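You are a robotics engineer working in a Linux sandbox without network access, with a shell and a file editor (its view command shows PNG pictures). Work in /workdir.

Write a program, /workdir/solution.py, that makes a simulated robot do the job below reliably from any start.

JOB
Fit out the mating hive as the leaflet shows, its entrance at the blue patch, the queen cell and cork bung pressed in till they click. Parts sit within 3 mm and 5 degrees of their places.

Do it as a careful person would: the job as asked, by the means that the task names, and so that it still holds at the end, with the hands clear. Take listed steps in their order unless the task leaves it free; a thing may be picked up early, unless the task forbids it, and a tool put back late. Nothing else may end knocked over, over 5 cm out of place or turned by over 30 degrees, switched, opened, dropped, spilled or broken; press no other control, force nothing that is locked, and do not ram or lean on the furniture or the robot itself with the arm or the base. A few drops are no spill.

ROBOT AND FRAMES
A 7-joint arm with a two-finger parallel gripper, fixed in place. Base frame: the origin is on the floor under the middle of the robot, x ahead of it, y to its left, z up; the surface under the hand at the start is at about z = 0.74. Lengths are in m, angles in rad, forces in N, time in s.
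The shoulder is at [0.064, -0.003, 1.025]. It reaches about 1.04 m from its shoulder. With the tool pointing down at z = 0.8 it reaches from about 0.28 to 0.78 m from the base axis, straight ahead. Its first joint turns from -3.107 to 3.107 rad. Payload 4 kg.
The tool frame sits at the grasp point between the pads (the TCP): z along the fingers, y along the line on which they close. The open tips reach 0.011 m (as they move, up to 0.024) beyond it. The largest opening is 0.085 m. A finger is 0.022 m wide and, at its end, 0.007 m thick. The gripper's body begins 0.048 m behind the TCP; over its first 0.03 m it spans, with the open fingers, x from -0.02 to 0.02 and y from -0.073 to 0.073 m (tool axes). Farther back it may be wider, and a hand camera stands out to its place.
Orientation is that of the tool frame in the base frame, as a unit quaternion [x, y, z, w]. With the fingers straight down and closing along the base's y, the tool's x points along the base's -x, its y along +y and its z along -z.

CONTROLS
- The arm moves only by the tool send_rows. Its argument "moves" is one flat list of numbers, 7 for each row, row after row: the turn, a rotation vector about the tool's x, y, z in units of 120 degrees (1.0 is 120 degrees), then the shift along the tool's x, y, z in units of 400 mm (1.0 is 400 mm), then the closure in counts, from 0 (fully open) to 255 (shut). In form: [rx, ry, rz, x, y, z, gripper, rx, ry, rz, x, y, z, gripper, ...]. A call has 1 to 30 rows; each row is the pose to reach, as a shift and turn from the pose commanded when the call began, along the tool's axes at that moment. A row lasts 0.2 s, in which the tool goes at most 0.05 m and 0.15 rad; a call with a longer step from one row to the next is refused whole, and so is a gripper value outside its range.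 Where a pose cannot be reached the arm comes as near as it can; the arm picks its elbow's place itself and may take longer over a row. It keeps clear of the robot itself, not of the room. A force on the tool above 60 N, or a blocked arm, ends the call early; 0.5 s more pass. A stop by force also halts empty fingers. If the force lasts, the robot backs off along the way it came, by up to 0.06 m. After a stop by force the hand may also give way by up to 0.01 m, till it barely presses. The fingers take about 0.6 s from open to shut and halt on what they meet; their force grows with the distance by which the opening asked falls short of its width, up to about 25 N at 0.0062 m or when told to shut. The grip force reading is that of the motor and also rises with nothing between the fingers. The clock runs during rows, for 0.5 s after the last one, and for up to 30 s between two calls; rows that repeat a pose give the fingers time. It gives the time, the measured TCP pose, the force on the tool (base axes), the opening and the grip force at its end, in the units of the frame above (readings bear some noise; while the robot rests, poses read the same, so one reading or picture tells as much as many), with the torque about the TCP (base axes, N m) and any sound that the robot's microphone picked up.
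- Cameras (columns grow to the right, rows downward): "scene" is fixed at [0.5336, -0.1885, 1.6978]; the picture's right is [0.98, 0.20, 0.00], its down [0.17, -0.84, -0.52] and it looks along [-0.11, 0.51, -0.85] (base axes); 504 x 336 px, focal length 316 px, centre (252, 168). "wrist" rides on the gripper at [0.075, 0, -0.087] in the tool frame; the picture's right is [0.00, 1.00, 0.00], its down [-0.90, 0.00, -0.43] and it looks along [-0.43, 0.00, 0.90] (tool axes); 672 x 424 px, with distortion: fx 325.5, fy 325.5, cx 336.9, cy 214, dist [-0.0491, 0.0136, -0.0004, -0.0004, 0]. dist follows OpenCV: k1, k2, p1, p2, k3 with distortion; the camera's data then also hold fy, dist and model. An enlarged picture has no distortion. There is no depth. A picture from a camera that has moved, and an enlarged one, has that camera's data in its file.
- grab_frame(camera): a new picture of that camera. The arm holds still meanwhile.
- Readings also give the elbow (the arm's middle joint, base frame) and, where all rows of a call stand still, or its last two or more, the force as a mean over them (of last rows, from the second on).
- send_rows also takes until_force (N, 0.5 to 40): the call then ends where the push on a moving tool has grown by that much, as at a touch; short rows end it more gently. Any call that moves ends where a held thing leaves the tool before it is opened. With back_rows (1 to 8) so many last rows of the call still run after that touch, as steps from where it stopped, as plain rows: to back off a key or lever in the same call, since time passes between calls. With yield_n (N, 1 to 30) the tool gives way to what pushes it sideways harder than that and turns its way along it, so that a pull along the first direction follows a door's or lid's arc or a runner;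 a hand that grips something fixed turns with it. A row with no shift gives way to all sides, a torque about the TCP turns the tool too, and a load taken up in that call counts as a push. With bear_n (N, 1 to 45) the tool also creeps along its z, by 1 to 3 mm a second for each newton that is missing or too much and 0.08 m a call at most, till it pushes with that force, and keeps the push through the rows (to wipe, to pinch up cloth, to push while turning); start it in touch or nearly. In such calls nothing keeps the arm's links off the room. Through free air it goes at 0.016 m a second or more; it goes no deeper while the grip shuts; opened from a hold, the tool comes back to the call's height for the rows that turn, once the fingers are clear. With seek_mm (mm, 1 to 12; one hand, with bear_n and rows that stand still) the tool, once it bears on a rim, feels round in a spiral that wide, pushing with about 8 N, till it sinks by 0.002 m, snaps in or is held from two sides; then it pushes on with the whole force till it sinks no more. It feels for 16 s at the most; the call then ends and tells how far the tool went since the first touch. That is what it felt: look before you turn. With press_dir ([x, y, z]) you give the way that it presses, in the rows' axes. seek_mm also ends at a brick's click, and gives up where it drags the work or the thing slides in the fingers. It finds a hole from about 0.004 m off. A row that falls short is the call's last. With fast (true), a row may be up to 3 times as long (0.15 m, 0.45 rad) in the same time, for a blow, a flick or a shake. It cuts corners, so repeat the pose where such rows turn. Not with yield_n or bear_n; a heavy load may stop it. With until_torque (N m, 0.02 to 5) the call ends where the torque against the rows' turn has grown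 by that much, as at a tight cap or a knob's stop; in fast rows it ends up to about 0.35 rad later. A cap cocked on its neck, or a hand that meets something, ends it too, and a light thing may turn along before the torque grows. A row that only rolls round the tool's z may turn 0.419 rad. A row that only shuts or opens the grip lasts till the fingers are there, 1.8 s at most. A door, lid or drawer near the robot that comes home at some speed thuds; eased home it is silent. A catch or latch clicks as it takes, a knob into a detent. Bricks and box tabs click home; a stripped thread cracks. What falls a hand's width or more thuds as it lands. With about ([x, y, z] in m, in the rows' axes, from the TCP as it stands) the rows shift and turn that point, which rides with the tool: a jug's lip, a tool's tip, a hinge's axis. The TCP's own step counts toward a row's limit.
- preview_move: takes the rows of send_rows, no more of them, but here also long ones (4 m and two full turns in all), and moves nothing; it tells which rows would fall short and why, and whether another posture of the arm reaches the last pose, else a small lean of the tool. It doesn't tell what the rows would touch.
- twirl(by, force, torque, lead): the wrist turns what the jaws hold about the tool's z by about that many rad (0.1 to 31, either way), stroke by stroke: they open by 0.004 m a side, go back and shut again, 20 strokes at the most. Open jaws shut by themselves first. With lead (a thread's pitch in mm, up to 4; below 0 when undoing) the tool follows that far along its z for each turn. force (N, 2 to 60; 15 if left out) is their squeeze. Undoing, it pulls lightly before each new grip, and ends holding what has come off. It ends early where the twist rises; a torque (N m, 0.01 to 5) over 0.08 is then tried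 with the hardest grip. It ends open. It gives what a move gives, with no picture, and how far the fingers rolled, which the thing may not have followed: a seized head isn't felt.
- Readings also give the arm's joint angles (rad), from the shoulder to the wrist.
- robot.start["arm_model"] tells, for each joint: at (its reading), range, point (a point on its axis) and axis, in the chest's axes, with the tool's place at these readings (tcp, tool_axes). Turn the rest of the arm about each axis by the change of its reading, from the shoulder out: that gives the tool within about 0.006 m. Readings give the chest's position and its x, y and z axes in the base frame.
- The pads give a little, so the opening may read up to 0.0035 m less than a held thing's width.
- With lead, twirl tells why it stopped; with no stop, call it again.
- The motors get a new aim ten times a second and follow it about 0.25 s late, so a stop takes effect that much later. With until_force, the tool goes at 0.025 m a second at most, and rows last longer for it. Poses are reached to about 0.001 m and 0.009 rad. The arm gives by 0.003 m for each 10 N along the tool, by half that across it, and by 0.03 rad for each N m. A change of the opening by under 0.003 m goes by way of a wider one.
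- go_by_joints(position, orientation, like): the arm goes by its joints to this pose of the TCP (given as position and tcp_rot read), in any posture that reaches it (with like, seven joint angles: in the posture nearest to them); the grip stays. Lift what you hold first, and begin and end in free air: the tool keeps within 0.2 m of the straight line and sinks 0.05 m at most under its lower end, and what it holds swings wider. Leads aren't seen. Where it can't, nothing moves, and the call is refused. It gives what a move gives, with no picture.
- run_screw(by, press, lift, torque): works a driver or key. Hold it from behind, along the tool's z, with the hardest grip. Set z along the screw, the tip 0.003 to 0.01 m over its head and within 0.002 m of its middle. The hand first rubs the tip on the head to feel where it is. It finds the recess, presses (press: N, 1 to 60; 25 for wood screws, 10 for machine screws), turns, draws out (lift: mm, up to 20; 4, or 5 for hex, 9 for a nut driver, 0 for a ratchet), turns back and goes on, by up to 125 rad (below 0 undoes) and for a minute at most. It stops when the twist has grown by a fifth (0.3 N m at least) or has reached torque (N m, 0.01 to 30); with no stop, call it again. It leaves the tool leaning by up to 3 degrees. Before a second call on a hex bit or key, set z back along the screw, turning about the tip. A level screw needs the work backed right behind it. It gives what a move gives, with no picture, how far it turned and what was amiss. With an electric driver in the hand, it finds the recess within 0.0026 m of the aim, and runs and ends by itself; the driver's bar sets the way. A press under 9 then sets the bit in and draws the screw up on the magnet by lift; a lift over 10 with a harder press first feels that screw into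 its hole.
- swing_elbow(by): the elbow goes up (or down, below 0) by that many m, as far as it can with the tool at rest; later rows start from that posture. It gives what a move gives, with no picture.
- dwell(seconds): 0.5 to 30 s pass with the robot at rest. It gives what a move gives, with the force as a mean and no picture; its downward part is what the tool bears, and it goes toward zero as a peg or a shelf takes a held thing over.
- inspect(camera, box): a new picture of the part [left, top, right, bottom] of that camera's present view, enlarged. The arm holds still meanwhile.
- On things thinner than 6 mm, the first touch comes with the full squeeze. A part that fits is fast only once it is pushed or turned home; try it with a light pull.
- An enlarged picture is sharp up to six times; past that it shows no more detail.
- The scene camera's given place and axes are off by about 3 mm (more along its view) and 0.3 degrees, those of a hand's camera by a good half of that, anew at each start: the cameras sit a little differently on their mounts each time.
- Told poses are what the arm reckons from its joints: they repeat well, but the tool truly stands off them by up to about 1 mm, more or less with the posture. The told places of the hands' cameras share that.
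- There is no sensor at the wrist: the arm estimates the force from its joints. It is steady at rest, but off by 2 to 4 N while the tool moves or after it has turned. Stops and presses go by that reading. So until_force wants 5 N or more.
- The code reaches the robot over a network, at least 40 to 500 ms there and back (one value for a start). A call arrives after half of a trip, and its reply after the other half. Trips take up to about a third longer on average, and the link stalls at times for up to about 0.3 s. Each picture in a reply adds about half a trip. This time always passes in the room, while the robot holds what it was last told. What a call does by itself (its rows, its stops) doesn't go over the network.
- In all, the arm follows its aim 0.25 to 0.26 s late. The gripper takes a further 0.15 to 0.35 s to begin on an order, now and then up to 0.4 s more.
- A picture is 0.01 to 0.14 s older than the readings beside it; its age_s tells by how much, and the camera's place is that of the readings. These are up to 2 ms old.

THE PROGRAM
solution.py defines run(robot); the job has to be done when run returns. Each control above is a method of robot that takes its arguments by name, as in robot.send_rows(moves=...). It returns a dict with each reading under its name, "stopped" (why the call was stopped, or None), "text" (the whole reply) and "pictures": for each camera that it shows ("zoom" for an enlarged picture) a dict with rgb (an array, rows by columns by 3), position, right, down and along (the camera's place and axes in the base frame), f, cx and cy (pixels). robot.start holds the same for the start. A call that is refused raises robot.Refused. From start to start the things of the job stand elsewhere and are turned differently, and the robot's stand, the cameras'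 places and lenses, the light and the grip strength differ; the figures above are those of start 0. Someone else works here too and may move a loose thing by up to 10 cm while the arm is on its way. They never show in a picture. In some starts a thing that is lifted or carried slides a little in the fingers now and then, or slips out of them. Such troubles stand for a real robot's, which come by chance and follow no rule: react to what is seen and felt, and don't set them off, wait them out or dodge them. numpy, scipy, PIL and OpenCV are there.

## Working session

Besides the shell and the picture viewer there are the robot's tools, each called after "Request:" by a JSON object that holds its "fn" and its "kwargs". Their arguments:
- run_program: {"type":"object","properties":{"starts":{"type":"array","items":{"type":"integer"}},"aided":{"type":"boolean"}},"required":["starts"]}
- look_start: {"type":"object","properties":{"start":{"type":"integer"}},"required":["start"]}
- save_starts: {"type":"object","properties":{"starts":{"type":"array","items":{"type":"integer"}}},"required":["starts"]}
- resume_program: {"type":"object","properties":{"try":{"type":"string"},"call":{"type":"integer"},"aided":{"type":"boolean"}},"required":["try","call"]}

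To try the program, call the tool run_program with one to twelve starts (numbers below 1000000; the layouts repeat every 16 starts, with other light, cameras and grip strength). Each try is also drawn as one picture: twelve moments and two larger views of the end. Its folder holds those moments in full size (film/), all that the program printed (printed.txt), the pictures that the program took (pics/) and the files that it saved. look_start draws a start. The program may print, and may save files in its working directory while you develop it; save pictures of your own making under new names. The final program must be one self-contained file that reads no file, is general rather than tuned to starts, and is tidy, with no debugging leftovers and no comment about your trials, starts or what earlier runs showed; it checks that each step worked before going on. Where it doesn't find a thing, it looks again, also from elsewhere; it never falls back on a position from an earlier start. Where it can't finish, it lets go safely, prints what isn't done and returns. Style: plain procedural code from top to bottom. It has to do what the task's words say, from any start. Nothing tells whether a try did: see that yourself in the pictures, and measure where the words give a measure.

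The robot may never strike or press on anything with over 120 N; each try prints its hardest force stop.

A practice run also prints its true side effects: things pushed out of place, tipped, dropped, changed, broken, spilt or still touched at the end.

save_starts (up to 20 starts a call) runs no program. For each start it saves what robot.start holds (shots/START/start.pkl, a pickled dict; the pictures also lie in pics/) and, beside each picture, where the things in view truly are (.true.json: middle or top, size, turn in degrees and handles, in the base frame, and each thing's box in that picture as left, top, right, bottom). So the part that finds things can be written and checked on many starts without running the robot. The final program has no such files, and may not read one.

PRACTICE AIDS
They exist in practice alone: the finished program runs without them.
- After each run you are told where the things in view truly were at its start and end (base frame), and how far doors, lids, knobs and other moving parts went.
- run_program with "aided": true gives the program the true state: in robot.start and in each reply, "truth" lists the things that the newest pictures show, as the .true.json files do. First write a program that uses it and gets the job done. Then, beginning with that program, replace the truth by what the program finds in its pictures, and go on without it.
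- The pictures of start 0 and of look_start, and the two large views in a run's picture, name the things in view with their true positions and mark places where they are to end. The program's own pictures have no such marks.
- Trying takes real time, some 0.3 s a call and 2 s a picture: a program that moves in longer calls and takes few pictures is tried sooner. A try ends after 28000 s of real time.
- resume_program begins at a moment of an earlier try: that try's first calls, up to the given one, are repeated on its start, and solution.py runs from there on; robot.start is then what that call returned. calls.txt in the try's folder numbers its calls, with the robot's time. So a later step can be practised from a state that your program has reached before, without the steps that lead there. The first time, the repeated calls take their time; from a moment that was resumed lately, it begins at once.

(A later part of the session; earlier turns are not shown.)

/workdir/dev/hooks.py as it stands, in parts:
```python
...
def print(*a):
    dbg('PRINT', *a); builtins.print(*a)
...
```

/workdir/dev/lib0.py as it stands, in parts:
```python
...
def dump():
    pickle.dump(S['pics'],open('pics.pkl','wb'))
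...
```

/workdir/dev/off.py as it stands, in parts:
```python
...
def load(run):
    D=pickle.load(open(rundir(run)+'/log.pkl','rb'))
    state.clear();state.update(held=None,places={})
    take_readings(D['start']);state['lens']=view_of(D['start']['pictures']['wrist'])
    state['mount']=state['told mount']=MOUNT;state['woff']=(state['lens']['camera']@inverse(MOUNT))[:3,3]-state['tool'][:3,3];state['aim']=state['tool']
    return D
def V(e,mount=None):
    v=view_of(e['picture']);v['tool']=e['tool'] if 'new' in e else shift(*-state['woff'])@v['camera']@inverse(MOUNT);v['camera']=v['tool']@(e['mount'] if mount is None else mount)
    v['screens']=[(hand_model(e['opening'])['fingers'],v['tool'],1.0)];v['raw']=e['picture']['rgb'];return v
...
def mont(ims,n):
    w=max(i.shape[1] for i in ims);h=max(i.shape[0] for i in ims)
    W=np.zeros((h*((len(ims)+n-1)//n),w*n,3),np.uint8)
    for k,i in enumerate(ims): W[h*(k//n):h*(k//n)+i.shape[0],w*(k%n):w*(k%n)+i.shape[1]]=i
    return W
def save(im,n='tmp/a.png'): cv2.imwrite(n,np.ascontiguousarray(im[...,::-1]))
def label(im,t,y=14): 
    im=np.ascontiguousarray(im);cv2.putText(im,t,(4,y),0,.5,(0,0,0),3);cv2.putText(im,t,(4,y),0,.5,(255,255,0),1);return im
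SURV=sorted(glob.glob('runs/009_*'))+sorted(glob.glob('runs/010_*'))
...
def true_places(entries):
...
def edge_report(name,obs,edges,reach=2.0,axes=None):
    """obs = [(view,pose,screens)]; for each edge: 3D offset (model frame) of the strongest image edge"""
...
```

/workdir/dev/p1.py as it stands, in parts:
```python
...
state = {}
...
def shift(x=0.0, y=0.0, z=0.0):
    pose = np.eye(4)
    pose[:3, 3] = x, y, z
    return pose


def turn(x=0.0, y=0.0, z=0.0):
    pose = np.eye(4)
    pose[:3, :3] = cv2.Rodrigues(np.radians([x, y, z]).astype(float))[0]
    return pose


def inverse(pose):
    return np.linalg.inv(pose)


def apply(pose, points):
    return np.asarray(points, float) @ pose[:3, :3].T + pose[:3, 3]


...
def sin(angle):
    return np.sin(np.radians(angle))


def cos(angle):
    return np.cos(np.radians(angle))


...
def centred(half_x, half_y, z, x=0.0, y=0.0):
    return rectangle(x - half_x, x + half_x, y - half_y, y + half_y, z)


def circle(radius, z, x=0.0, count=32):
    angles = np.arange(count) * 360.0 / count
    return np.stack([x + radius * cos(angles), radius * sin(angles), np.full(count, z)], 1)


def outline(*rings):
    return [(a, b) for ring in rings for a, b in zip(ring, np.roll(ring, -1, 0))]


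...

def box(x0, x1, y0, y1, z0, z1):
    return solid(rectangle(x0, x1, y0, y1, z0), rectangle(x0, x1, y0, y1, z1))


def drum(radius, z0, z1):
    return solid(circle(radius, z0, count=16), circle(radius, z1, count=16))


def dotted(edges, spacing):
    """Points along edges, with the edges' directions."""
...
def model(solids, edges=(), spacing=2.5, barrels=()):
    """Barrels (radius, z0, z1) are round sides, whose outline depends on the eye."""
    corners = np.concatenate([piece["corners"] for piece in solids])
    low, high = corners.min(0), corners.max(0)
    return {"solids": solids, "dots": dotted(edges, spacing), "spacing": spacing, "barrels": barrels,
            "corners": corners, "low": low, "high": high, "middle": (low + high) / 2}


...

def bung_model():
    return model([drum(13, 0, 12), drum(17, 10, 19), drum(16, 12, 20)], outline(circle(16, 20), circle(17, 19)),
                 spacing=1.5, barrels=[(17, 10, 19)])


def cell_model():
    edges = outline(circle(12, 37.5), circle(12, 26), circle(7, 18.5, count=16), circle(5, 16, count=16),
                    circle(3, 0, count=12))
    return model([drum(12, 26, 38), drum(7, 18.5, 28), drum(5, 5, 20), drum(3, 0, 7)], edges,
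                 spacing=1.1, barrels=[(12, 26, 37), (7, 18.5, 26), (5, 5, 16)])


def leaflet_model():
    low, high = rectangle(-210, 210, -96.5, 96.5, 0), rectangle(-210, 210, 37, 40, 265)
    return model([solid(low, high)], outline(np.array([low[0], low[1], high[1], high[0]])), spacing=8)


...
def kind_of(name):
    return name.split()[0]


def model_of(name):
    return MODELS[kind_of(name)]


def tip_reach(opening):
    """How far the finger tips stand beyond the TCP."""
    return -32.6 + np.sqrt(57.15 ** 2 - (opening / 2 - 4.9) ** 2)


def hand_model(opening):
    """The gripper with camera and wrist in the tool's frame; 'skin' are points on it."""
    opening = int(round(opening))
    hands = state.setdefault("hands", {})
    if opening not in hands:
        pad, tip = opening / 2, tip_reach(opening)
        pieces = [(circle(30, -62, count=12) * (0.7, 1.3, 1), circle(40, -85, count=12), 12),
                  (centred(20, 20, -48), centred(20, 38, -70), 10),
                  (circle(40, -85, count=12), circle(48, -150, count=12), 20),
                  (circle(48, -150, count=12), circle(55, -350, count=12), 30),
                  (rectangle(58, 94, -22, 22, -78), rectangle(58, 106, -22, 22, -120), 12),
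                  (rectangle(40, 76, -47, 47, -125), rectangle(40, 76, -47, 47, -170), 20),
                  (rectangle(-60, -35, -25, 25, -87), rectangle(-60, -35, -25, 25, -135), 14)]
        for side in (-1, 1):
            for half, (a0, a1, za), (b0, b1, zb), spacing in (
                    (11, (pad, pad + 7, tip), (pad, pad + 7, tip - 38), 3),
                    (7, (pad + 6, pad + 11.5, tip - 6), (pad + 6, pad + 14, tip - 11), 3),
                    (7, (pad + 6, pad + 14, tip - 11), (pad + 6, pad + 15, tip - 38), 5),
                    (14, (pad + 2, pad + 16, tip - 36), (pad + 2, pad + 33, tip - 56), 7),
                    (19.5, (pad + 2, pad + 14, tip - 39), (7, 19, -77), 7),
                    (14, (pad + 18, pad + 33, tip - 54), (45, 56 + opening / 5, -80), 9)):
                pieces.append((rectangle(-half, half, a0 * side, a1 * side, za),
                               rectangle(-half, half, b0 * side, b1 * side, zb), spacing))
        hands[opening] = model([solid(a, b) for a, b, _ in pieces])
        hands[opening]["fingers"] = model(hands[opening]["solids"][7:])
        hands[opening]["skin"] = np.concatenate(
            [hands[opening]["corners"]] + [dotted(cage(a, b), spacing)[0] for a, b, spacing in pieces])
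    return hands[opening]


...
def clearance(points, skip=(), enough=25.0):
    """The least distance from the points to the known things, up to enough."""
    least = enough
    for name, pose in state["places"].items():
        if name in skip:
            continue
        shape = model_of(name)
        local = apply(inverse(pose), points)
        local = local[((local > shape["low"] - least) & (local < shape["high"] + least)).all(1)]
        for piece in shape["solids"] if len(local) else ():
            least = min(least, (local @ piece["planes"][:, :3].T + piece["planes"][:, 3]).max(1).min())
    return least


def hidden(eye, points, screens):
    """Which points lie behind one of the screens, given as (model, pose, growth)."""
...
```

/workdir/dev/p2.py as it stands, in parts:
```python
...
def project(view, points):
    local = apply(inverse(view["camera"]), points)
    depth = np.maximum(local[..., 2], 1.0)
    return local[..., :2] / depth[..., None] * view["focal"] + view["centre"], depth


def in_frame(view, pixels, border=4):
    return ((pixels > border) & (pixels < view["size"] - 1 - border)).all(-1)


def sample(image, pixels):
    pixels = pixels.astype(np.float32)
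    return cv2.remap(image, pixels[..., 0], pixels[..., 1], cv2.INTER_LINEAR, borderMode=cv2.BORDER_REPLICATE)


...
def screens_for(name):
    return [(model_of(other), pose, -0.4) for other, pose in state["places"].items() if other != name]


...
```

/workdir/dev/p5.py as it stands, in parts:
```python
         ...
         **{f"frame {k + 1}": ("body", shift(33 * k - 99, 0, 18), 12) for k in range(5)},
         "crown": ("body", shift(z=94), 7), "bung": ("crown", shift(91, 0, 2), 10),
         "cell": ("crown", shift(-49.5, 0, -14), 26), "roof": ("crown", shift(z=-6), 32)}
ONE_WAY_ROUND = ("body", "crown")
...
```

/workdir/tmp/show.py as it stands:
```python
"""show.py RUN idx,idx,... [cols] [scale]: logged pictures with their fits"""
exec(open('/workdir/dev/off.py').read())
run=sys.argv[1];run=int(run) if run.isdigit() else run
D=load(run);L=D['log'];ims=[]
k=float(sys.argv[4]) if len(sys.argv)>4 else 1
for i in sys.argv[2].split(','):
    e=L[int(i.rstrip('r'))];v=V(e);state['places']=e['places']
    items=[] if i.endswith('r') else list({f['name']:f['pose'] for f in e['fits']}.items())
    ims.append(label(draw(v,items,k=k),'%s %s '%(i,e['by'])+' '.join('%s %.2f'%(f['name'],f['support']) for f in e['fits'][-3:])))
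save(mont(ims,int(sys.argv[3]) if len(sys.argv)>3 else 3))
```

View /workdir/runs/013_start22/film.png

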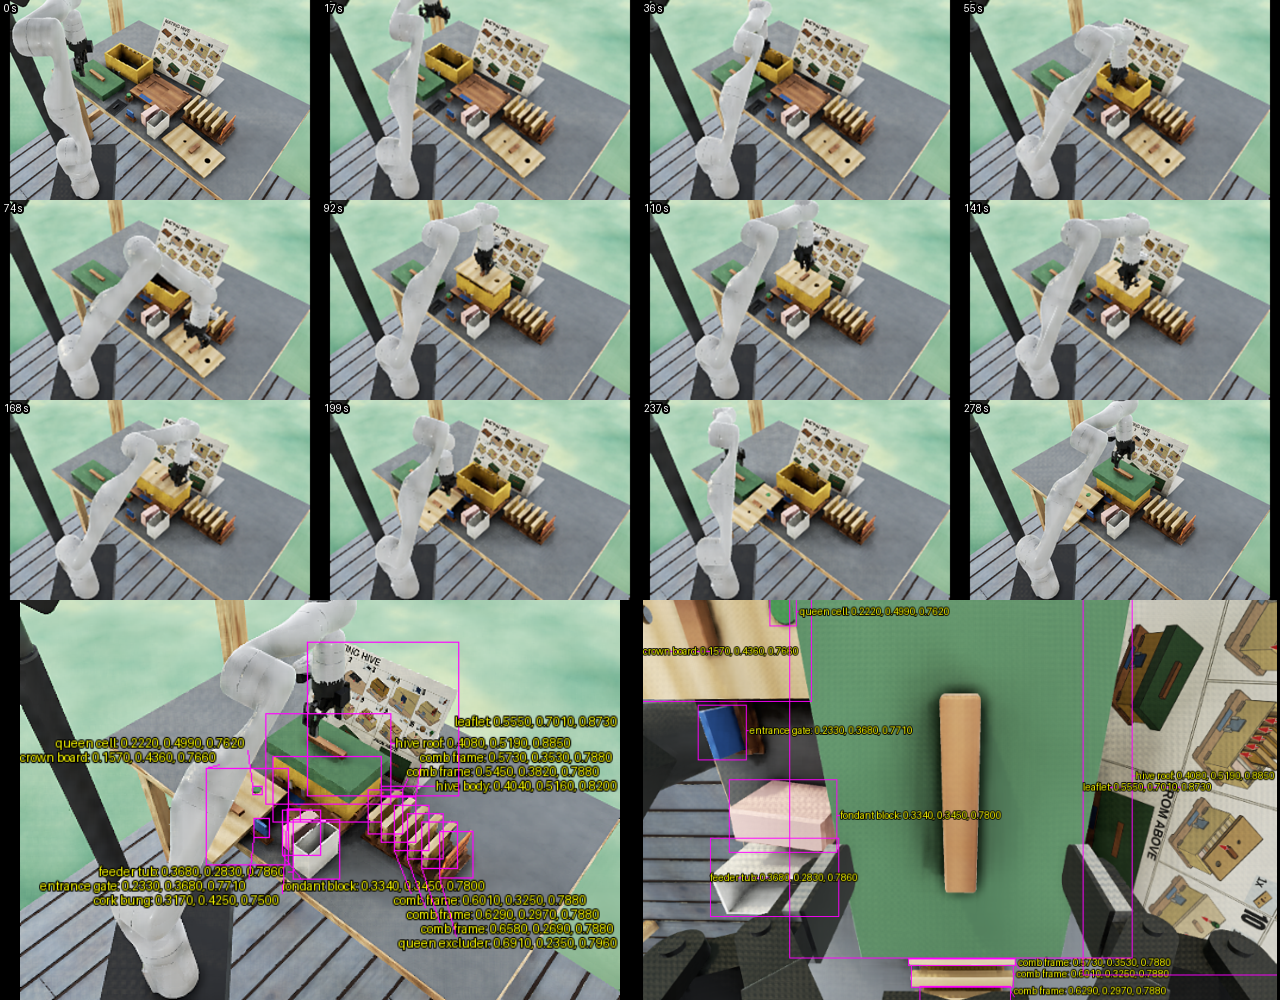

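```bash
cd /workdir
python3 - <<'EOF'
s=open('dev/p1.py').read()
s=s.replace('''                    (14, (pad + 18, pad + 33, tip - 54), (45, 56 + opening / 5, -80), 9)):''','''                    (14, (pad + 18, pad + 32, tip - 50), (knuckle - 7, knuckle + 6.5, knuckle_z + 2), 7),
                    (14, (35, knuckle + 6.5, knuckle_z + 2), (35, knuckle + 5, knuckle_z - 7), 9)):''')
s=s.replace('''        pad, tip = opening / 2, tip_reach(opening)
''','''        pad, tip = opening / 2, tip_reach(opening)
        swing = 33 - np.degrees(np.arcsin((pad - 5.2) / 57.3))
        knuckle, knuckle_z = 30.6 + 31.8 * cos(swing), -83.5 + 31.8 * sin(swing)
''')
open('dev/p1.py','w').write(s)
EOF
cat > tmp/t.py <<'EOF'
exec(open('/workdir/dev/off.py').read())
D=load('013_start22');e=D['log'][18];state['places']=e['places']
goal=e['fits'][-1]['pose']@shift(-.8,-3.1,36.1)@turn(-105.62,137.65,7.39)
for lab,T in [('stop',goal@shift(-4.8,5.6,-18.6)@turn(1.84,-.46,-.06))]+[(h,shift(z=h)@goal) for h in (60,50,40,30,20,10,0)]:
    sk=hand_model(39)['skin'];P=apply(T,sk);out=[]
    for n in state['places']:
        c=np.array([clearance(p[None],[k for k in state['places'] if k!=n],8) for p in P]) if clearance(P,[k for k in state['places'] if k!=n],8)<8 else np.array([8])
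        if c.min()<8: out.append((n,round(c.min(),1),sk[c.argmin()].round(0)))
    print(lab,out)
EOF
python3 tmp/t.py; python3 tmp/show.py 013_start27 17,20,21r,22,23,25,27r,28 2 1
```

```text
stop [('floor', np.float64(3.8), array([-11.,  26.,  23.]))]
60 []
50 []
40 []
30 []
20 [('fondant', np.float64(5.7), array([ 14., -52., -27.])), ('floor', np.float64(5.4), array([-11.,  21.,  23.]))]
10 [('fondant', np.float64(2.1), array([ 14., -53., -31.])), ('bung', np.float64(3.9), array([ 3., 20., 23.])), ('floor', np.float64(5.1), array([-11.,  26.,  23.]))]
0 [('fondant', np.float64(-0.7), array([ 14., -55., -38.])), ('bung', np.float64(2.6), array([-3., 20., 23.])), ('floor', np.float64(5.1), array([-11.,  26.,  23.]))]
```

View /workdir/tmp/a.png

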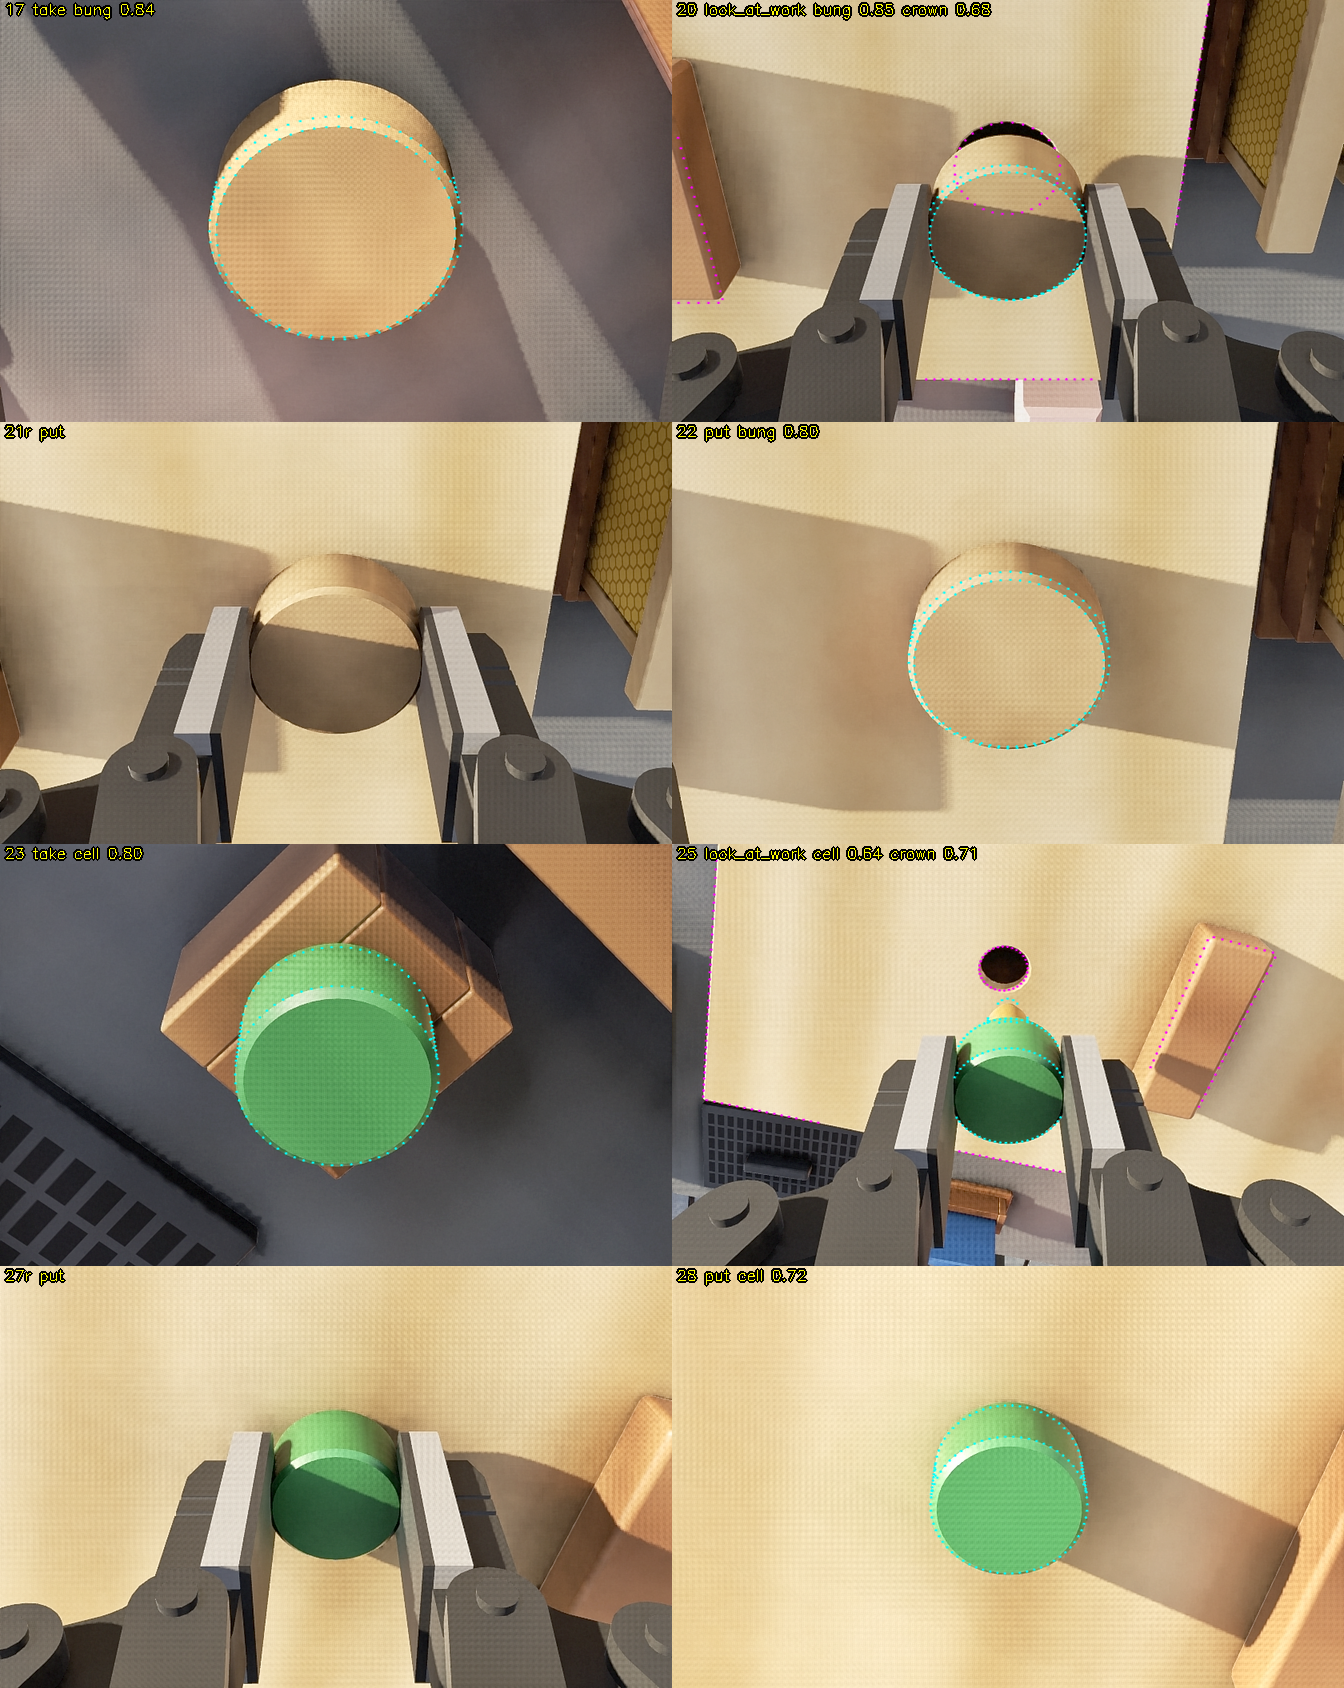

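```bash
cd /workdir; grep -h 'in hand' runs/013_start27/dev.txt runs/013_start22/dev.txt runs/011_start27/dev.txt| cut -c1-90; tail -3 runs/012_start27/calls.txt | cut -c1-300
cat > tmp/t.py <<'EOF'
exec(open('/workdir/dev/off.py').read())
C=pickle.load(open('tmp/cal3.pkl','rb'));ims=[]
for r in SURV:
    D=load(r);m,h=C[r];T=true_places(D['log'])
    t=[t for e in D['log'] for t in e['truth'] if t['name']=='queen cell'][0]
    print(r,{k:v for k,v in t.items() if k not in('name','box')},apply(inverse(h),np.array(t['centre'])*1000))
EOF
python3 tmp/t.py; ls runs/007_start15 runs/006_start2 runs/005_start2
```

```text
[30 59s p7]  in hand body [-0.5 -0.   0.6] [-0.14  0.23  0.01] 0.74 [0.25 0.07 0.31 0.1  0
[34 64s p8]  in hand body [ 0.1  0.  -0.1] [-0.    0.    0.03] 0.75 [0.21 0.06 0.28 0.09 0
[63 111s p13]  in hand crown [ 0.  -0.1 -0.4] [-0.4  -0.25  0.07] 0.78 [0.08 0.15 0.16 0.0
[67 116s p14]  in hand crown [-0.   0.   0.1] [ 0.05 -0.01 -0.01] 0.79 [0.08 0.11 0.16 0.0
[96 161s p19]  in hand bung [ 0.5 -0.4  0. ] [-0.14  0.13 -0.  ] 0.81 [0.7  0.15 0.99 0.84
[100 166s p20]  in hand bung [ 0.  -0.   0.1] [-0.06 -0.02 -0.  ] 0.85 [0.47 0.11 0.65 0.4
[129 214s p25]  in hand cell [0.5 0.5 0.9] [ 0.33 -0.19  0.  ] 0.64 [0.77 0.21 1.1  0.82 1
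[133 219s p26]  in hand cell [0.2 0.2 0.2] [ 0.13 -0.12  0.  ] 0.64 [0.52 0.13 0.72 0.47 1
[162 269s p31]  in hand roof [ 0.8 -0.  -0.6] [-0.09  0.23  0.05] 0.85 [0.24 0.11 0.16 0.1
[166 274s p32]  in hand roof [-0.  0.  0.] [-0.   -0.03  0.01] 0.83 [0.24 0.09 0.16 0.11 0
[30 48s p7]  in hand body [-1.2 -0.2  0.4] [-0.24  0.45  0.09] 0.67 [0.19 0.07 0.29 0.1  0
[34 51s p8]  in hand body [-0.  -0.1  0.1] [-0.04 -0.   -0.01] 0.65 [0.19 0.06 0.28 0.1  0
[63 92s p13]  in hand crown [-0.1 -0.1  0.4] [-0.14  0.07  0.08] 0.85 [0.08 0.15 0.14 0.08
[67 96s p14]  in hand crown [ 0. -0.  0.] [ 0.04 -0.01  0.01] 0.86 [0.08 0.11 0.13 0.07 0.
[98 144s p19]  in hand bung [0.  0.1 0.1] [-0.04  0.02  0.  ] 0.19 [0.97 0.25 1.66 0.97 2.
[102 148s p20]  in hand bung [-0.1 -0.2 -0.1] [ 0.05 -0.01  0.  ] 0.24 [0.54 0.14 0.87 0.5
[131 206s p25]  in hand cell [ 0.  -0.1  0.1] [ 0.09 -0.02  0.  ] 0.24 [1.21 0.29 1.82 0.9
[135 210s p26]  in hand cell [-0.  -0.1  0. ] [-0.06  0.   -0.  ] 0.1 [0.82 0.15 0.96 0.49
[164 255s p31]  in hand roof [ 0.4  0.1 -1.4] [ 0.06 -0.3   0.16] 0.84 [0.27 0.11 0.21 0.1
[168 259s p32]  in hand roof [0.1 0.  0.1] [ 0.03 -0.08 -0.02] 0.78 [0.27 0.09 0.2  0.12 0
289 477.4 s send_rows
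290 479.8 s send_rows
291 483.5 s send_rows
runs/009_start16 {'centre': [0.258, 0.463, 0.762], 'size': [0.024, 0.024, 0.038], 'yaw': 45.0, 'tilt': 0, 'foot_top_z': [0.743, 0.781]} [-115.26 -145.83   -7.16]
runs/009_start17 {'centre': [0.308, 0.355, 0.759], 'size': [0.024, 0.024, 0.038], 'yaw': 67.0, 'tilt': 180, 'foot_top_z': [0.74, 0.778]} [ -53.48 -186.38  -10.34]
runs/009_start18 {'centre': [0.363, 0.07, 0.759], 'size': [0.024, 0.024, 0.038], 'yaw': -57.0, 'tilt': 180, 'foot_top_z': [0.74, 0.778]} [ -40.33 -141.55  -10.72]
runs/009_start19 {'centre': [0.235, 0.579, 0.759], 'size': [0.024, 0.024, 0.038], 'yaw': -128.0, 'tilt': 180, 'foot_top_z': [0.74, 0.778]} [-214.41  -79.34   -9.73]
runs/009_start20 {'centre': [0.33, 0.416, 0.759], 'size': [0.024, 0.024, 0.038], 'yaw': -45.0, 'tilt': 0, 'foot_top_z': [0.74, 0.778]} [ -80.58 -129.05  -10.82]
runs/009_start21 {'centre': [0.36, 0.145, 0.762], 'size': [0.024, 0.024, 0.038], 'yaw': 0.0, 'tilt': 0, 'foot_top_z': [0.743, 0.781]} [-114.79 -144.87   -7.25]
runs/009_start22 {'centre': [0.223, 0.498, 0.762], 'size': [0.024, 0.024, 0.038], 'yaw': 45.0, 'tilt': 0, 'foot_top_z': [0.743, 0.781]} [-113.95 -145.64   -8.35]
runs/009_start23 {'centre': [0.209, 0.462, 0.759], 'size': [0.024, 0.024, 0.038], 'yaw': -158.0, 'tilt': 0, 'foot_top_z': [0.74, 0.778]} [-148.79 -130.33  -10.7 ]
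runs/010_start24 {'centre': [0.481, 0.191, 0.759], 'size': [0.024, 0.024, 0.038], 'yaw': -173.0, 'tilt': 180, 'foot_top_z': [0.74, 0.778]} [-210.61  -73.45  -10.15]
runs/010_start25 {'centre': [0.267, 0.534, 0.759], 'size': [0.024, 0.024, 0.038], 'yaw': -103.0, 'tilt': 0, 'foot_top_z': [0.74, 0.778]} [-258.67  -88.69  -10.96]
runs/010_start26 {'centre': [0.45, 0.133, 0.759], 'size': [0.024, 0.024, 0.038], 'yaw': -10.0, 'tilt': 0, 'foot_top_z': [0.74, 0.778]} [-152.66 -104.44  -10.49]
runs/010_start27 {'centre': [0.223, 0.428, 0.762], 'size': [0.024, 0.024, 0.038], 'yaw': 45.0, 'tilt': 0, 'foot_top_z': [0.743, 0.781]} [-114.69 -145.38   -7.24]
runs/010_start28 {'centre': [0.187, 0.463, 0.762], 'size': [0.024, 0.024, 0.038], 'yaw': 45.0, 'tilt': 0, 'foot_top_z': [0.743, 0.781]} [-114.65 -145.61   -7.79]
runs/010_start29 {'centre': [0.329, 0.392, 0.762], 'size': [0.024, 0.024, 0.038], 'yaw': 45.0, 'tilt': 0, 'foot_top_z': [0.743, 0.781]} [-114.99 -146.45   -7.98]
runs/010_start30 {'centre': [0.41, 0.145, 0.762], 'size': [0.024, 0.024, 0.038], 'yaw': 0.0, 'tilt': 0, 'foot_top_z': [0.743, 0.781]} [-114.48 -145.07   -7.  ]
runs/010_start31 {'centre': [0.206, 0.466, 0.752], 'size': [0.024, 0.024, 0.038], 'yaw': -133.0, 'tilt': 90, 'foot_top_z': [0.735, 0.768]} [-153.67 -129.5   -17.2 ]
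runs/005_start2:
calls.txt
film
film.png
pics
pics.pkl
printed.txt
solution.py

runs/006_start2:
calls.txt
film
film.png
pics
pics.pkl
printed.txt
solution.py

runs/007_start15:
calls.txt
film
film.png
pics
pics.pkl
printed.txt
solution.pygrep: runs/011_start27/dev.txt: No such file or directory
```

```bash
cd /workdir; python3 - <<'EOF'
import pickle
for r in ('006_start2','007_start15'):
    P=pickle.load(open('runs/%s/pics.pkl'%r,'rb'));print(r,list(P.keys()) if isinstance(P,dict) else [p[0] if isinstance(p,tuple) else p.get('name') for p in P])
EOF
cat tmp/pm.py
```

```text
006_start2 [None, None, None, None, None, None, None, None, None, None, None]
007_start15 [None, None, None, None, None, None, None, None, None, None, None, None, None, None, None, None, None, None, None, None]
import sys,pickle,re,numpy as np
from PIL import Image,ImageDraw
P=pickle.load(open(sys.argv[1]+'/pics.pkl','rb'));n=int(sys.argv[3]) if len(sys.argv)>3 else 3
P=[p for p in P if re.match(sys.argv[2],p['tag'])]
W=Image.new('RGB',(672*n,424*((len(P)+n-1)//n)))
for k,p in enumerate(P):
    i=Image.fromarray(p['rgb']);ImageDraw.Draw(i).text((2,2),p['tag'],fill=(255,0,255));W.paste(i,(672*(k%n),424*(k//n)))
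W.save('tmp/a.png')
```

```bash
cd /workdir; python3 - <<'EOF'
import pickle
for r in ('004_start0','005_start2','006_start2','007_start15'):
    P=pickle.load(open('runs/%s/pics.pkl'%r,'rb'));print(r,[p['tag'] for p in P])
EOF
python3 tmp/pm.py runs/007_start15 '.*(cell|bung)' 2
```

```text
004_start0 ['floor', 'floorz', 'rack', 'rackz', 'crown', 'crownz', 'tub', 'tubz', 'gate', 'gatez', 'cell', 'cellz', 'grille', 'grillez', 'roof', 'roofz', 'body', 'bodyz']
005_start2 ['body0', 'body0a', 'body0b', 'body1', 'body1a', 'body1b', 'ent1', 'body3', 'ent3', 'body4', 'ent4', 'floor0', 'floor1', 'floor2', 'rackside', 'floor3', 'cell0', 'holder0', 'gate0', 'grille0', 'tub0', 'roof0', 'cell1', 'holder1', 'gate1', 'grille1', 'tub1']
006_start2 ['open', 'sopen', 'g120', 's120', 'g255', 's255', 'sside', 'held', 'sheld', 'held2', 'sheld2']
007_start15 ['full', 'fullz', 'z2', 'z2b', 'fing', 'fing1', 'crown', 'tub', 'rack', 'crowntop', 'exc', 'tubtop', 'roof', 'rack2', 'rack3', 'leaf', 'leaf0', 'leaf1', 'leaf2', 'leaf3']Traceback (most recent call last):
    fh = fp.fileno()
         ^^^^^^^^^
AttributeError: '_idat' object has no attribute 'fileno'

During handling of the above exception, another exception occurred:

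Traceback (most recent call last):
  File "/workdir/tmp/pm.py", line 8, in <module>
    W.save('tmp/a.png')
    ~~~~~~^^^^^^^^^^^^^
ValueError: cannot write empty image
```

View /workdir/tmp/a.png

```bash
cd /workdir; python3 tmp/pm.py runs/005_start2 '(cell|holder|rackside|gate0)' 2
```

```text
(no output)
```

View /workdir/tmp/a.png

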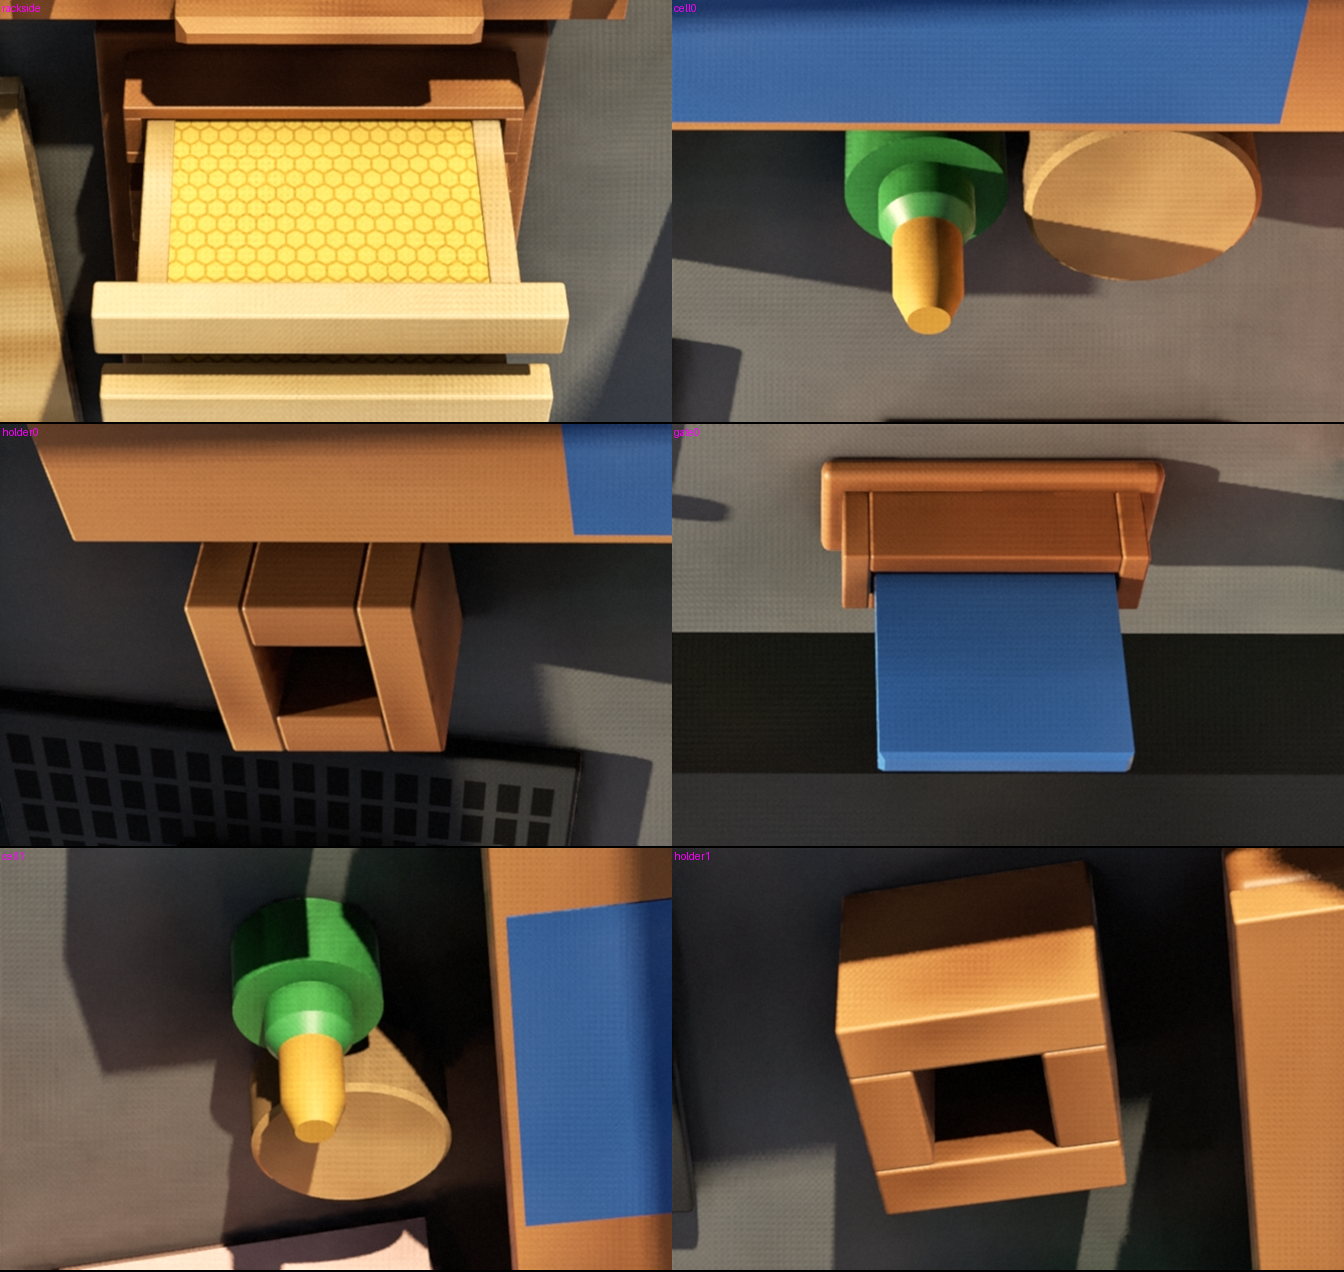

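```bash
cd /workdir; cat > tmp/lay.py <<'EOF'
exec(open('/workdir/dev/off.py').read())
C=pickle.load(open('tmp/cal3.pkl','rb'));ims=[];LAY=[]
for k,r in enumerate(SURV):
    D=load(r);m,h=C[r];h=h.copy();h[2,3]=770;T=true_places(D['log']);T.update(floor=h,holders=h,robot=shift(60,0,740));LAY.append(T)
    im=np.full((300,400,3),255,np.uint8)
    for n,p in T.items():
        for s in model_of(n)['solids']:
            q=apply(inverse(h)@p,s['corners'])[:,:2]*[1,-1]/3.4+[205,140]
            cv2.polylines(im,[cv2.convexHull((q*16).astype(np.int32))],True,{'cell':(0,160,0),'bung':(255,0,0),'body':(200,160,0),'roof':(0,120,80),'fondant':(255,0,255),'tub':(0,0,255)}.get(n,(60,60,60)),1,cv2.LINE_AA,4)
    ims.append(label(im,str(k)))
pickle.dump(LAY,open('tmp/lay.pkl','wb'))
save(mont(ims,4))
EOF
python3 tmp/lay.py
```

```text
(no output)
```

View /workdir/tmp/a.png

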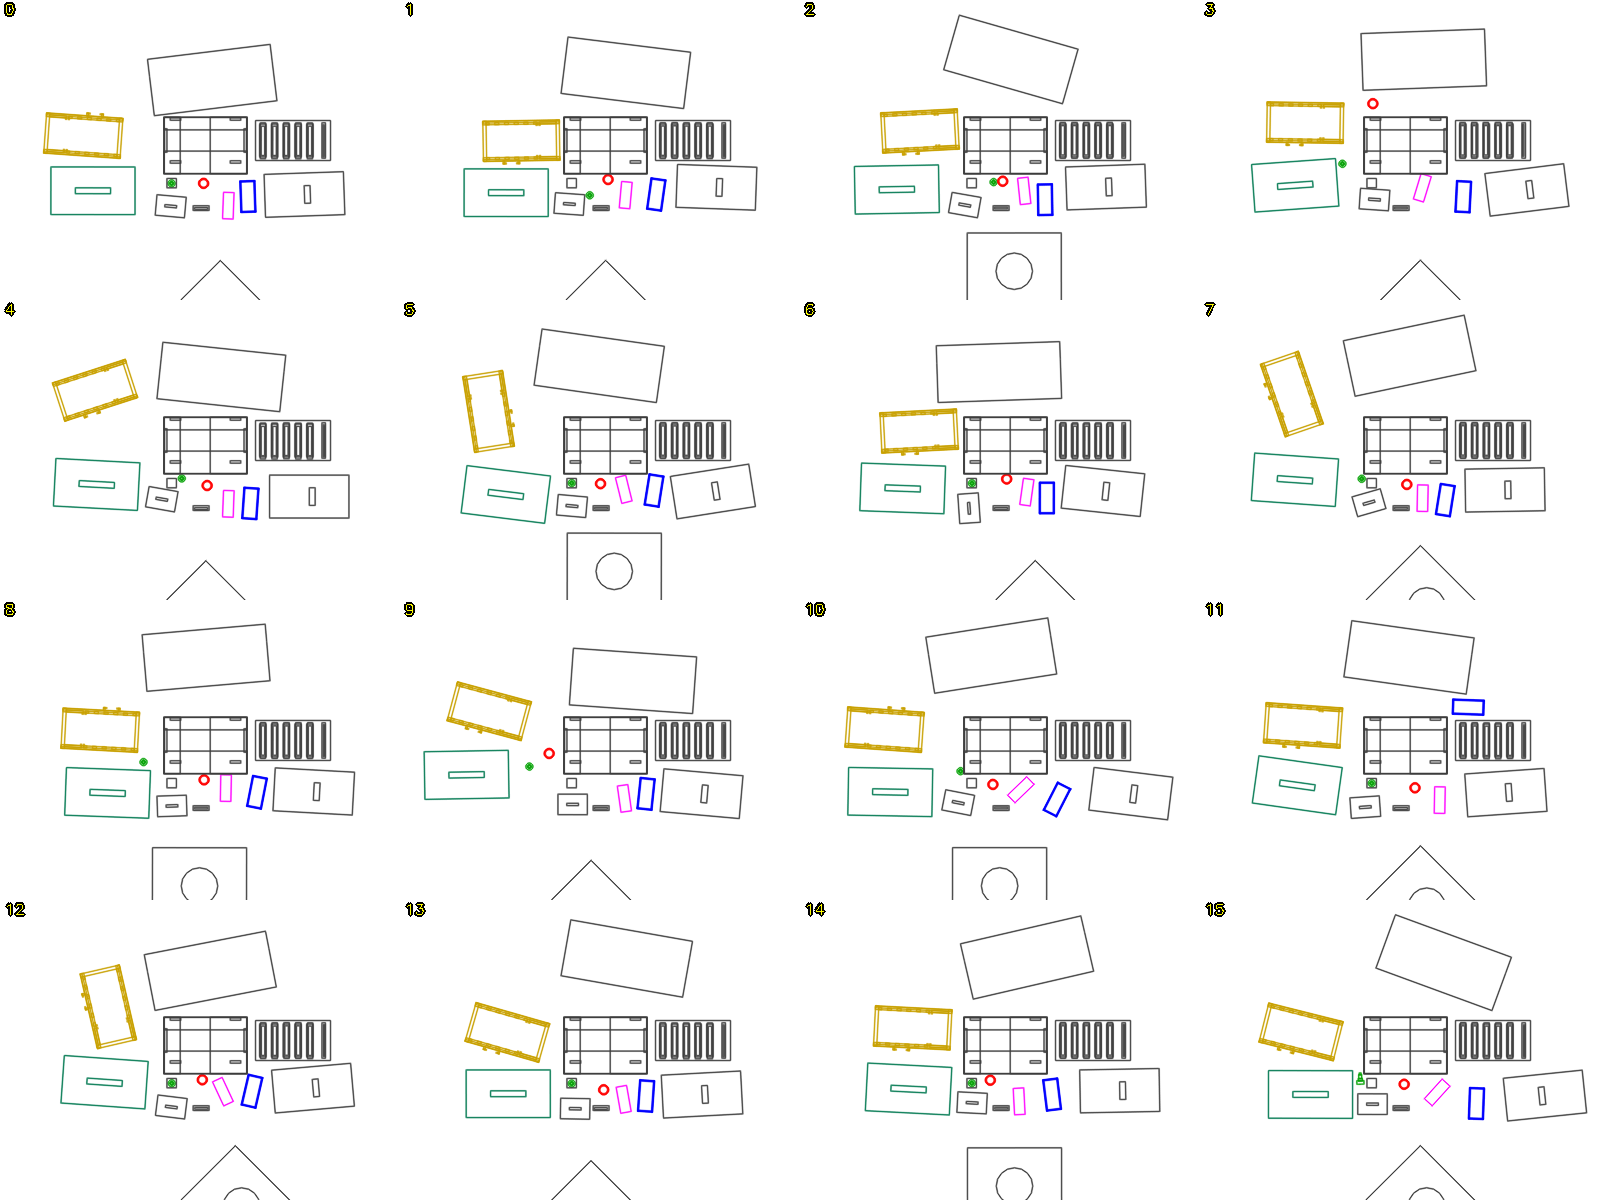

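```bash
cd /workdir
python3 - <<'EOF'
s=open('dev/p1.py').read()
a=s.index('def bung_model');b=s.index('def leaflet_model')
s=s[:a]+'''def bung_model():
    return model([drum(17, 6, 19), drum(16, 8, 20), drum(12.5, 0, 8)],
                 outline(circle(16, 20), circle(17, 19), circle(17, 6), circle(11.5, 0)),
                 spacing=1.5, barrels=[(17, 6, 19)])


def cell_model():
    edges = outline(circle(11, 38), circle(12, 37), circle(12, 24), circle(7, 18, count=16),
                    circle(5, 16, count=16), circle(3, 0, count=12))
    return model([drum(12, 24, 37), drum(11, 26, 38), drum(7, 18, 28), drum(5, 5, 20), drum(3, 0, 7)], edges,
                 spacing=1.1, barrels=[(12, 24, 37), (7, 18, 24), (5, 5, 16)])


'''+s[b:]
s=s.replace('''    return {"solids": solids, "dots": dotted(edges, spacing), "spacing": spacing, "barrels": barrels,
            "corners": corners, "low": low, "high": high, "middle": (low + high) / 2}''','''    filling = np.random.default_rng(0).uniform(low, high, (1500, 3))
    inside = np.any([depth_in(piece, filling) > 0 for piece in solids], 0)
    return {"solids": solids, "dots": dotted(edges, spacing), "spacing": spacing, "barrels": barrels,
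            "corners": corners, "low": low, "high": high, "middle": (low + high) / 2, "filling": filling[inside][:200]}''')
s=s.replace('''def box(x0, x1,''','''def depth_in(piece, points):
    """How deep the points lie in a solid; below 0 outside it."""
    return -(points @ piece["planes"][:, :3].T + piece["planes"][:, 3]).max(1)


def box(x0, x1,''')
s=s.replace('''(local @ piece["planes"][:, :3].T + piece["planes"][:, 3]).max(1).min())''','''-depth_in(piece, local).max())''')
open('dev/p1.py','w').write(s)
s=open('dev/p5.py').read()
s=s.replace('shift(91, 0, 2), 10','shift(91, 0, 6), 6').replace('shift(-49.5, 0, -14), 26','shift(-49.5, 0, -12), 24').replace('shift(z=-6), 32','shift(z=-2), 28')
open('dev/p5.py','w').write(s)
EOF
cat > tmp/t.py <<'EOF'
exec(open('/workdir/dev/off.py').read())
# edges of crown / roof / bung / cell from the close-ups
for name,edges in (('crown',outline(centred(135, 73, 12),centred(8.5,28.5,26,x=10))),('roof',outline(centred(143,81,42),centred(60,10,58)))):
    obs=[]
    for r in ('013_start27','013_start22'):
        D=load(r)
        for e in D['log']:
            for f in e['fits']:
                if f['name']==name and f['support']>.6: obs.append((V(e),f['pose'],[]))
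    edge_report(name,obs,edges,reach=2.5,axes=(1,1,0))
C=pickle.load(open('tmp/cal3.pkl','rb'));LAY=pickle.load(open('tmp/lay.pkl','rb'));S={}
for k,r in enumerate(SURV):
    D=load(r);m,h=C[r];state['places']=LAY[k]
    for e in D['log'][5:]:
        v=V(e,m);hsv=cv2.cvtColor(v['rgb']/255,cv2.COLOR_RGB2HSV)
        for n,p in list(LAY[k].items())+[('table',h)]:
            if n=='robot': continue
            P=apply(p,model_of(n)['filling'] if n!='table' else np.random.uniform((-500,-240,-30),(450,200,-30),(300,3)));q=project(v,P)[0];ok=in_frame(v,q)&~hidden(v['camera'][:3,3],P,v['screens']+screens_for(n))
            if ok.sum()>20: S.setdefault(kind_of(n),{}).setdefault(k,[]).append(sample(hsv,q[ok][None])[0])
for n in S:
    A=[np.concatenate(x) for x in S[n].values()]
    for a in A: a[:,0]=(a[:,0]+90)%360-90
    a=np.concatenate(A);med=np.array([np.median(x,0) for x in A])
    print('%-9s'%n,'H',np.percentile(a[:,0],(3,15,50,85,97)).round(),'S',np.percentile(a[:,1],(3,15,50,85,97)),'V',np.percentile(a[:,2],(3,15,50,85,97)),'medians',med.min(0),med.max(0))
EOF
python3 tmp/t.py
```

```text
[-135.  -73.   12.] [135. -73.  12.] n 15 offset [-0.   -0.01  0.  ] res 0.07
[135. -73.  12.] [135.  73.  12.] n 14 offset [-0.03 -0.    0.  ] res 0.04
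[135.  73.  12.] [-135.   73.   12.] n 10 offset [-0. -0.  0.] res 0.02
[-135.   73.   12.] [-135.  -73.   12.] n 11 offset [ 0.02 -0.    0.  ] res 0.02
[  1.5 -28.5  26. ] [ 18.5 -28.5  26. ] n 14 offset [-0.  -0.4  0. ] res 0.16
[ 18.5 -28.5  26. ] [18.5 28.5 26. ] n 16 offset [ 1.19 -0.    0.  ] res 0.44
[18.5 28.5 26. ] [ 1.5 28.5 26. ] n 13 offset [0.   1.59 0.  ] res 0.23
[ 1.5 28.5 26. ] [  1.5 -28.5  26. ] n 14 offset [-1.41  0.    0.  ] res 0.06
[-143.  -81.   42.] [143. -81.  42.] n 10 offset [ 0.   -0.01  0.  ] res 0.05
[143. -81.  42.] [143.  81.  42.] n 6 offset [ 0.08 -0.    0.  ] res 0.08
[143.  81.  42.] [-143.   81.   42.] n 10 offset [-0.   -0.01  0.  ] res 0.03
[-143.   81.   42.] [-143.  -81.   42.] unseen
[-60. -10.  58.] [ 60. -10.  58.] n 10 offset [ 0.   -0.04  0.  ] res 0.06
[ 60. -10.  58.] [60. 10. 58.] n 10 offset [-0.06  0.    0.  ] res 0.11
[60. 10. 58.] [-60.  10.  58.] n 10 offset [-0.    0.02  0.  ] res 0.06
[-60.  10.  58.] [-60. -10.  58.] n 10 offset [-0.18 -0.    0.  ] res 0.12
tub       H [ -8.  25.  37.  65. 237.] S [0.01 0.03 0.09 0.2  0.32] V [0.1  0.34 0.66 0.86 1.  ] medians [24.23  0.02  0.56] [223.04   0.17   0.84]
crown     H [23. 30. 37. 41. 48.] S [0.21 0.32 0.42 0.52 0.64] V [0.25 0.51 0.69 0.86 0.96] medians [30.51  0.27  0.52] [47.62  0.5   0.89]
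excluder  H [12. 17. 22. 29. 35.] S [0.43 0.59 0.7  0.82 0.91] V [0.17 0.29 0.6  0.84 0.97] medians [19.13  0.59  0.48] [28.04  0.77  0.76]
frame     H [29. 33. 38. 41. 50.] S [0.19 0.3  0.42 0.72 0.88] V [0.19 0.33 0.73 0.9  0.99] medians [34.11  0.27  0.6 ] [47.67  0.48  0.94]
floor     H [19. 22. 24. 27. 32.] S [0.39 0.47 0.56 0.64 0.72] V [0.25 0.42 0.57 0.75 0.85] medians [21.15  0.44  0.43] [27.45  0.64  0.77]
holders   H [10. 16. 22. 29. 59.] S [0.23 0.46 0.68 0.84 0.91] V [0.05 0.09 0.21 0.45 0.68] medians [19.74  0.56  0.15] [25.8   0.74  0.35]
table     H [-57.  24.  48. 221. 248.] S [0.02 0.04 0.11 0.27 0.64] V [0.06 0.14 0.28 0.5  0.65] medians [23.15  0.05  0.22] [219.91   0.22   0.44]
fondant   H [-16.   8.  16.  24.  35.] S [0.02 0.11 0.19 0.35 0.48] V [0.26 0.61 0.87 0.98 1.  ] medians [-10.29   0.02   0.73] [22.29  0.27  1.  ]
leaflet   H [ 12.  27.  39.  69. 220.] S [0.02 0.06 0.15 0.43 0.64] V [0.21 0.4  0.64 0.85 0.96] medians [24.    0.04  0.52] [216.24   0.23   0.9 ]
body      H [28. 34. 40. 48. 54.] S [0.38 0.52 0.66 0.83 0.93] V [0.17 0.36 0.64 0.9  0.99] medians [35.17  0.56  0.42] [48.29  0.75  0.8 ]
grille    H [-74.  24. 217. 236. 258.] S [0.02 0.05 0.14 0.21 0.29] V [0.05 0.08 0.15 0.23 0.32] medians [-32.72   0.04   0.09] [241.78   0.26   0.25]
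gate      H [209. 215. 219. 225. 242.] S [0.29 0.43 0.55 0.62 0.66] V [0.25 0.35 0.52 0.67 0.83] medians [216.57   0.42   0.4 ] [221.8    0.62   0.79]
roof      H [ 28.  87. 113. 131. 140.] S [0.22 0.29 0.34 0.39 0.55] V [0.19 0.36 0.49 0.63 0.75] medians [93.76  0.31  0.36] [138.17   0.37   0.64]
cell      H [ 34.  73. 120. 129. 139.] S [0.26 0.42 0.52 0.67 0.79] V [0.04 0.17 0.5  0.67 0.81] medians [83.55  0.46  0.07] [135.51   0.71   0.77]
bung      H [25. 30. 33. 36. 38.] S [0.38 0.44 0.5  0.55 0.71] V [0.22 0.53 0.69 0.83 0.89] medians [30.34  0.39  0.57] [38.47  0.58  0.83]
```

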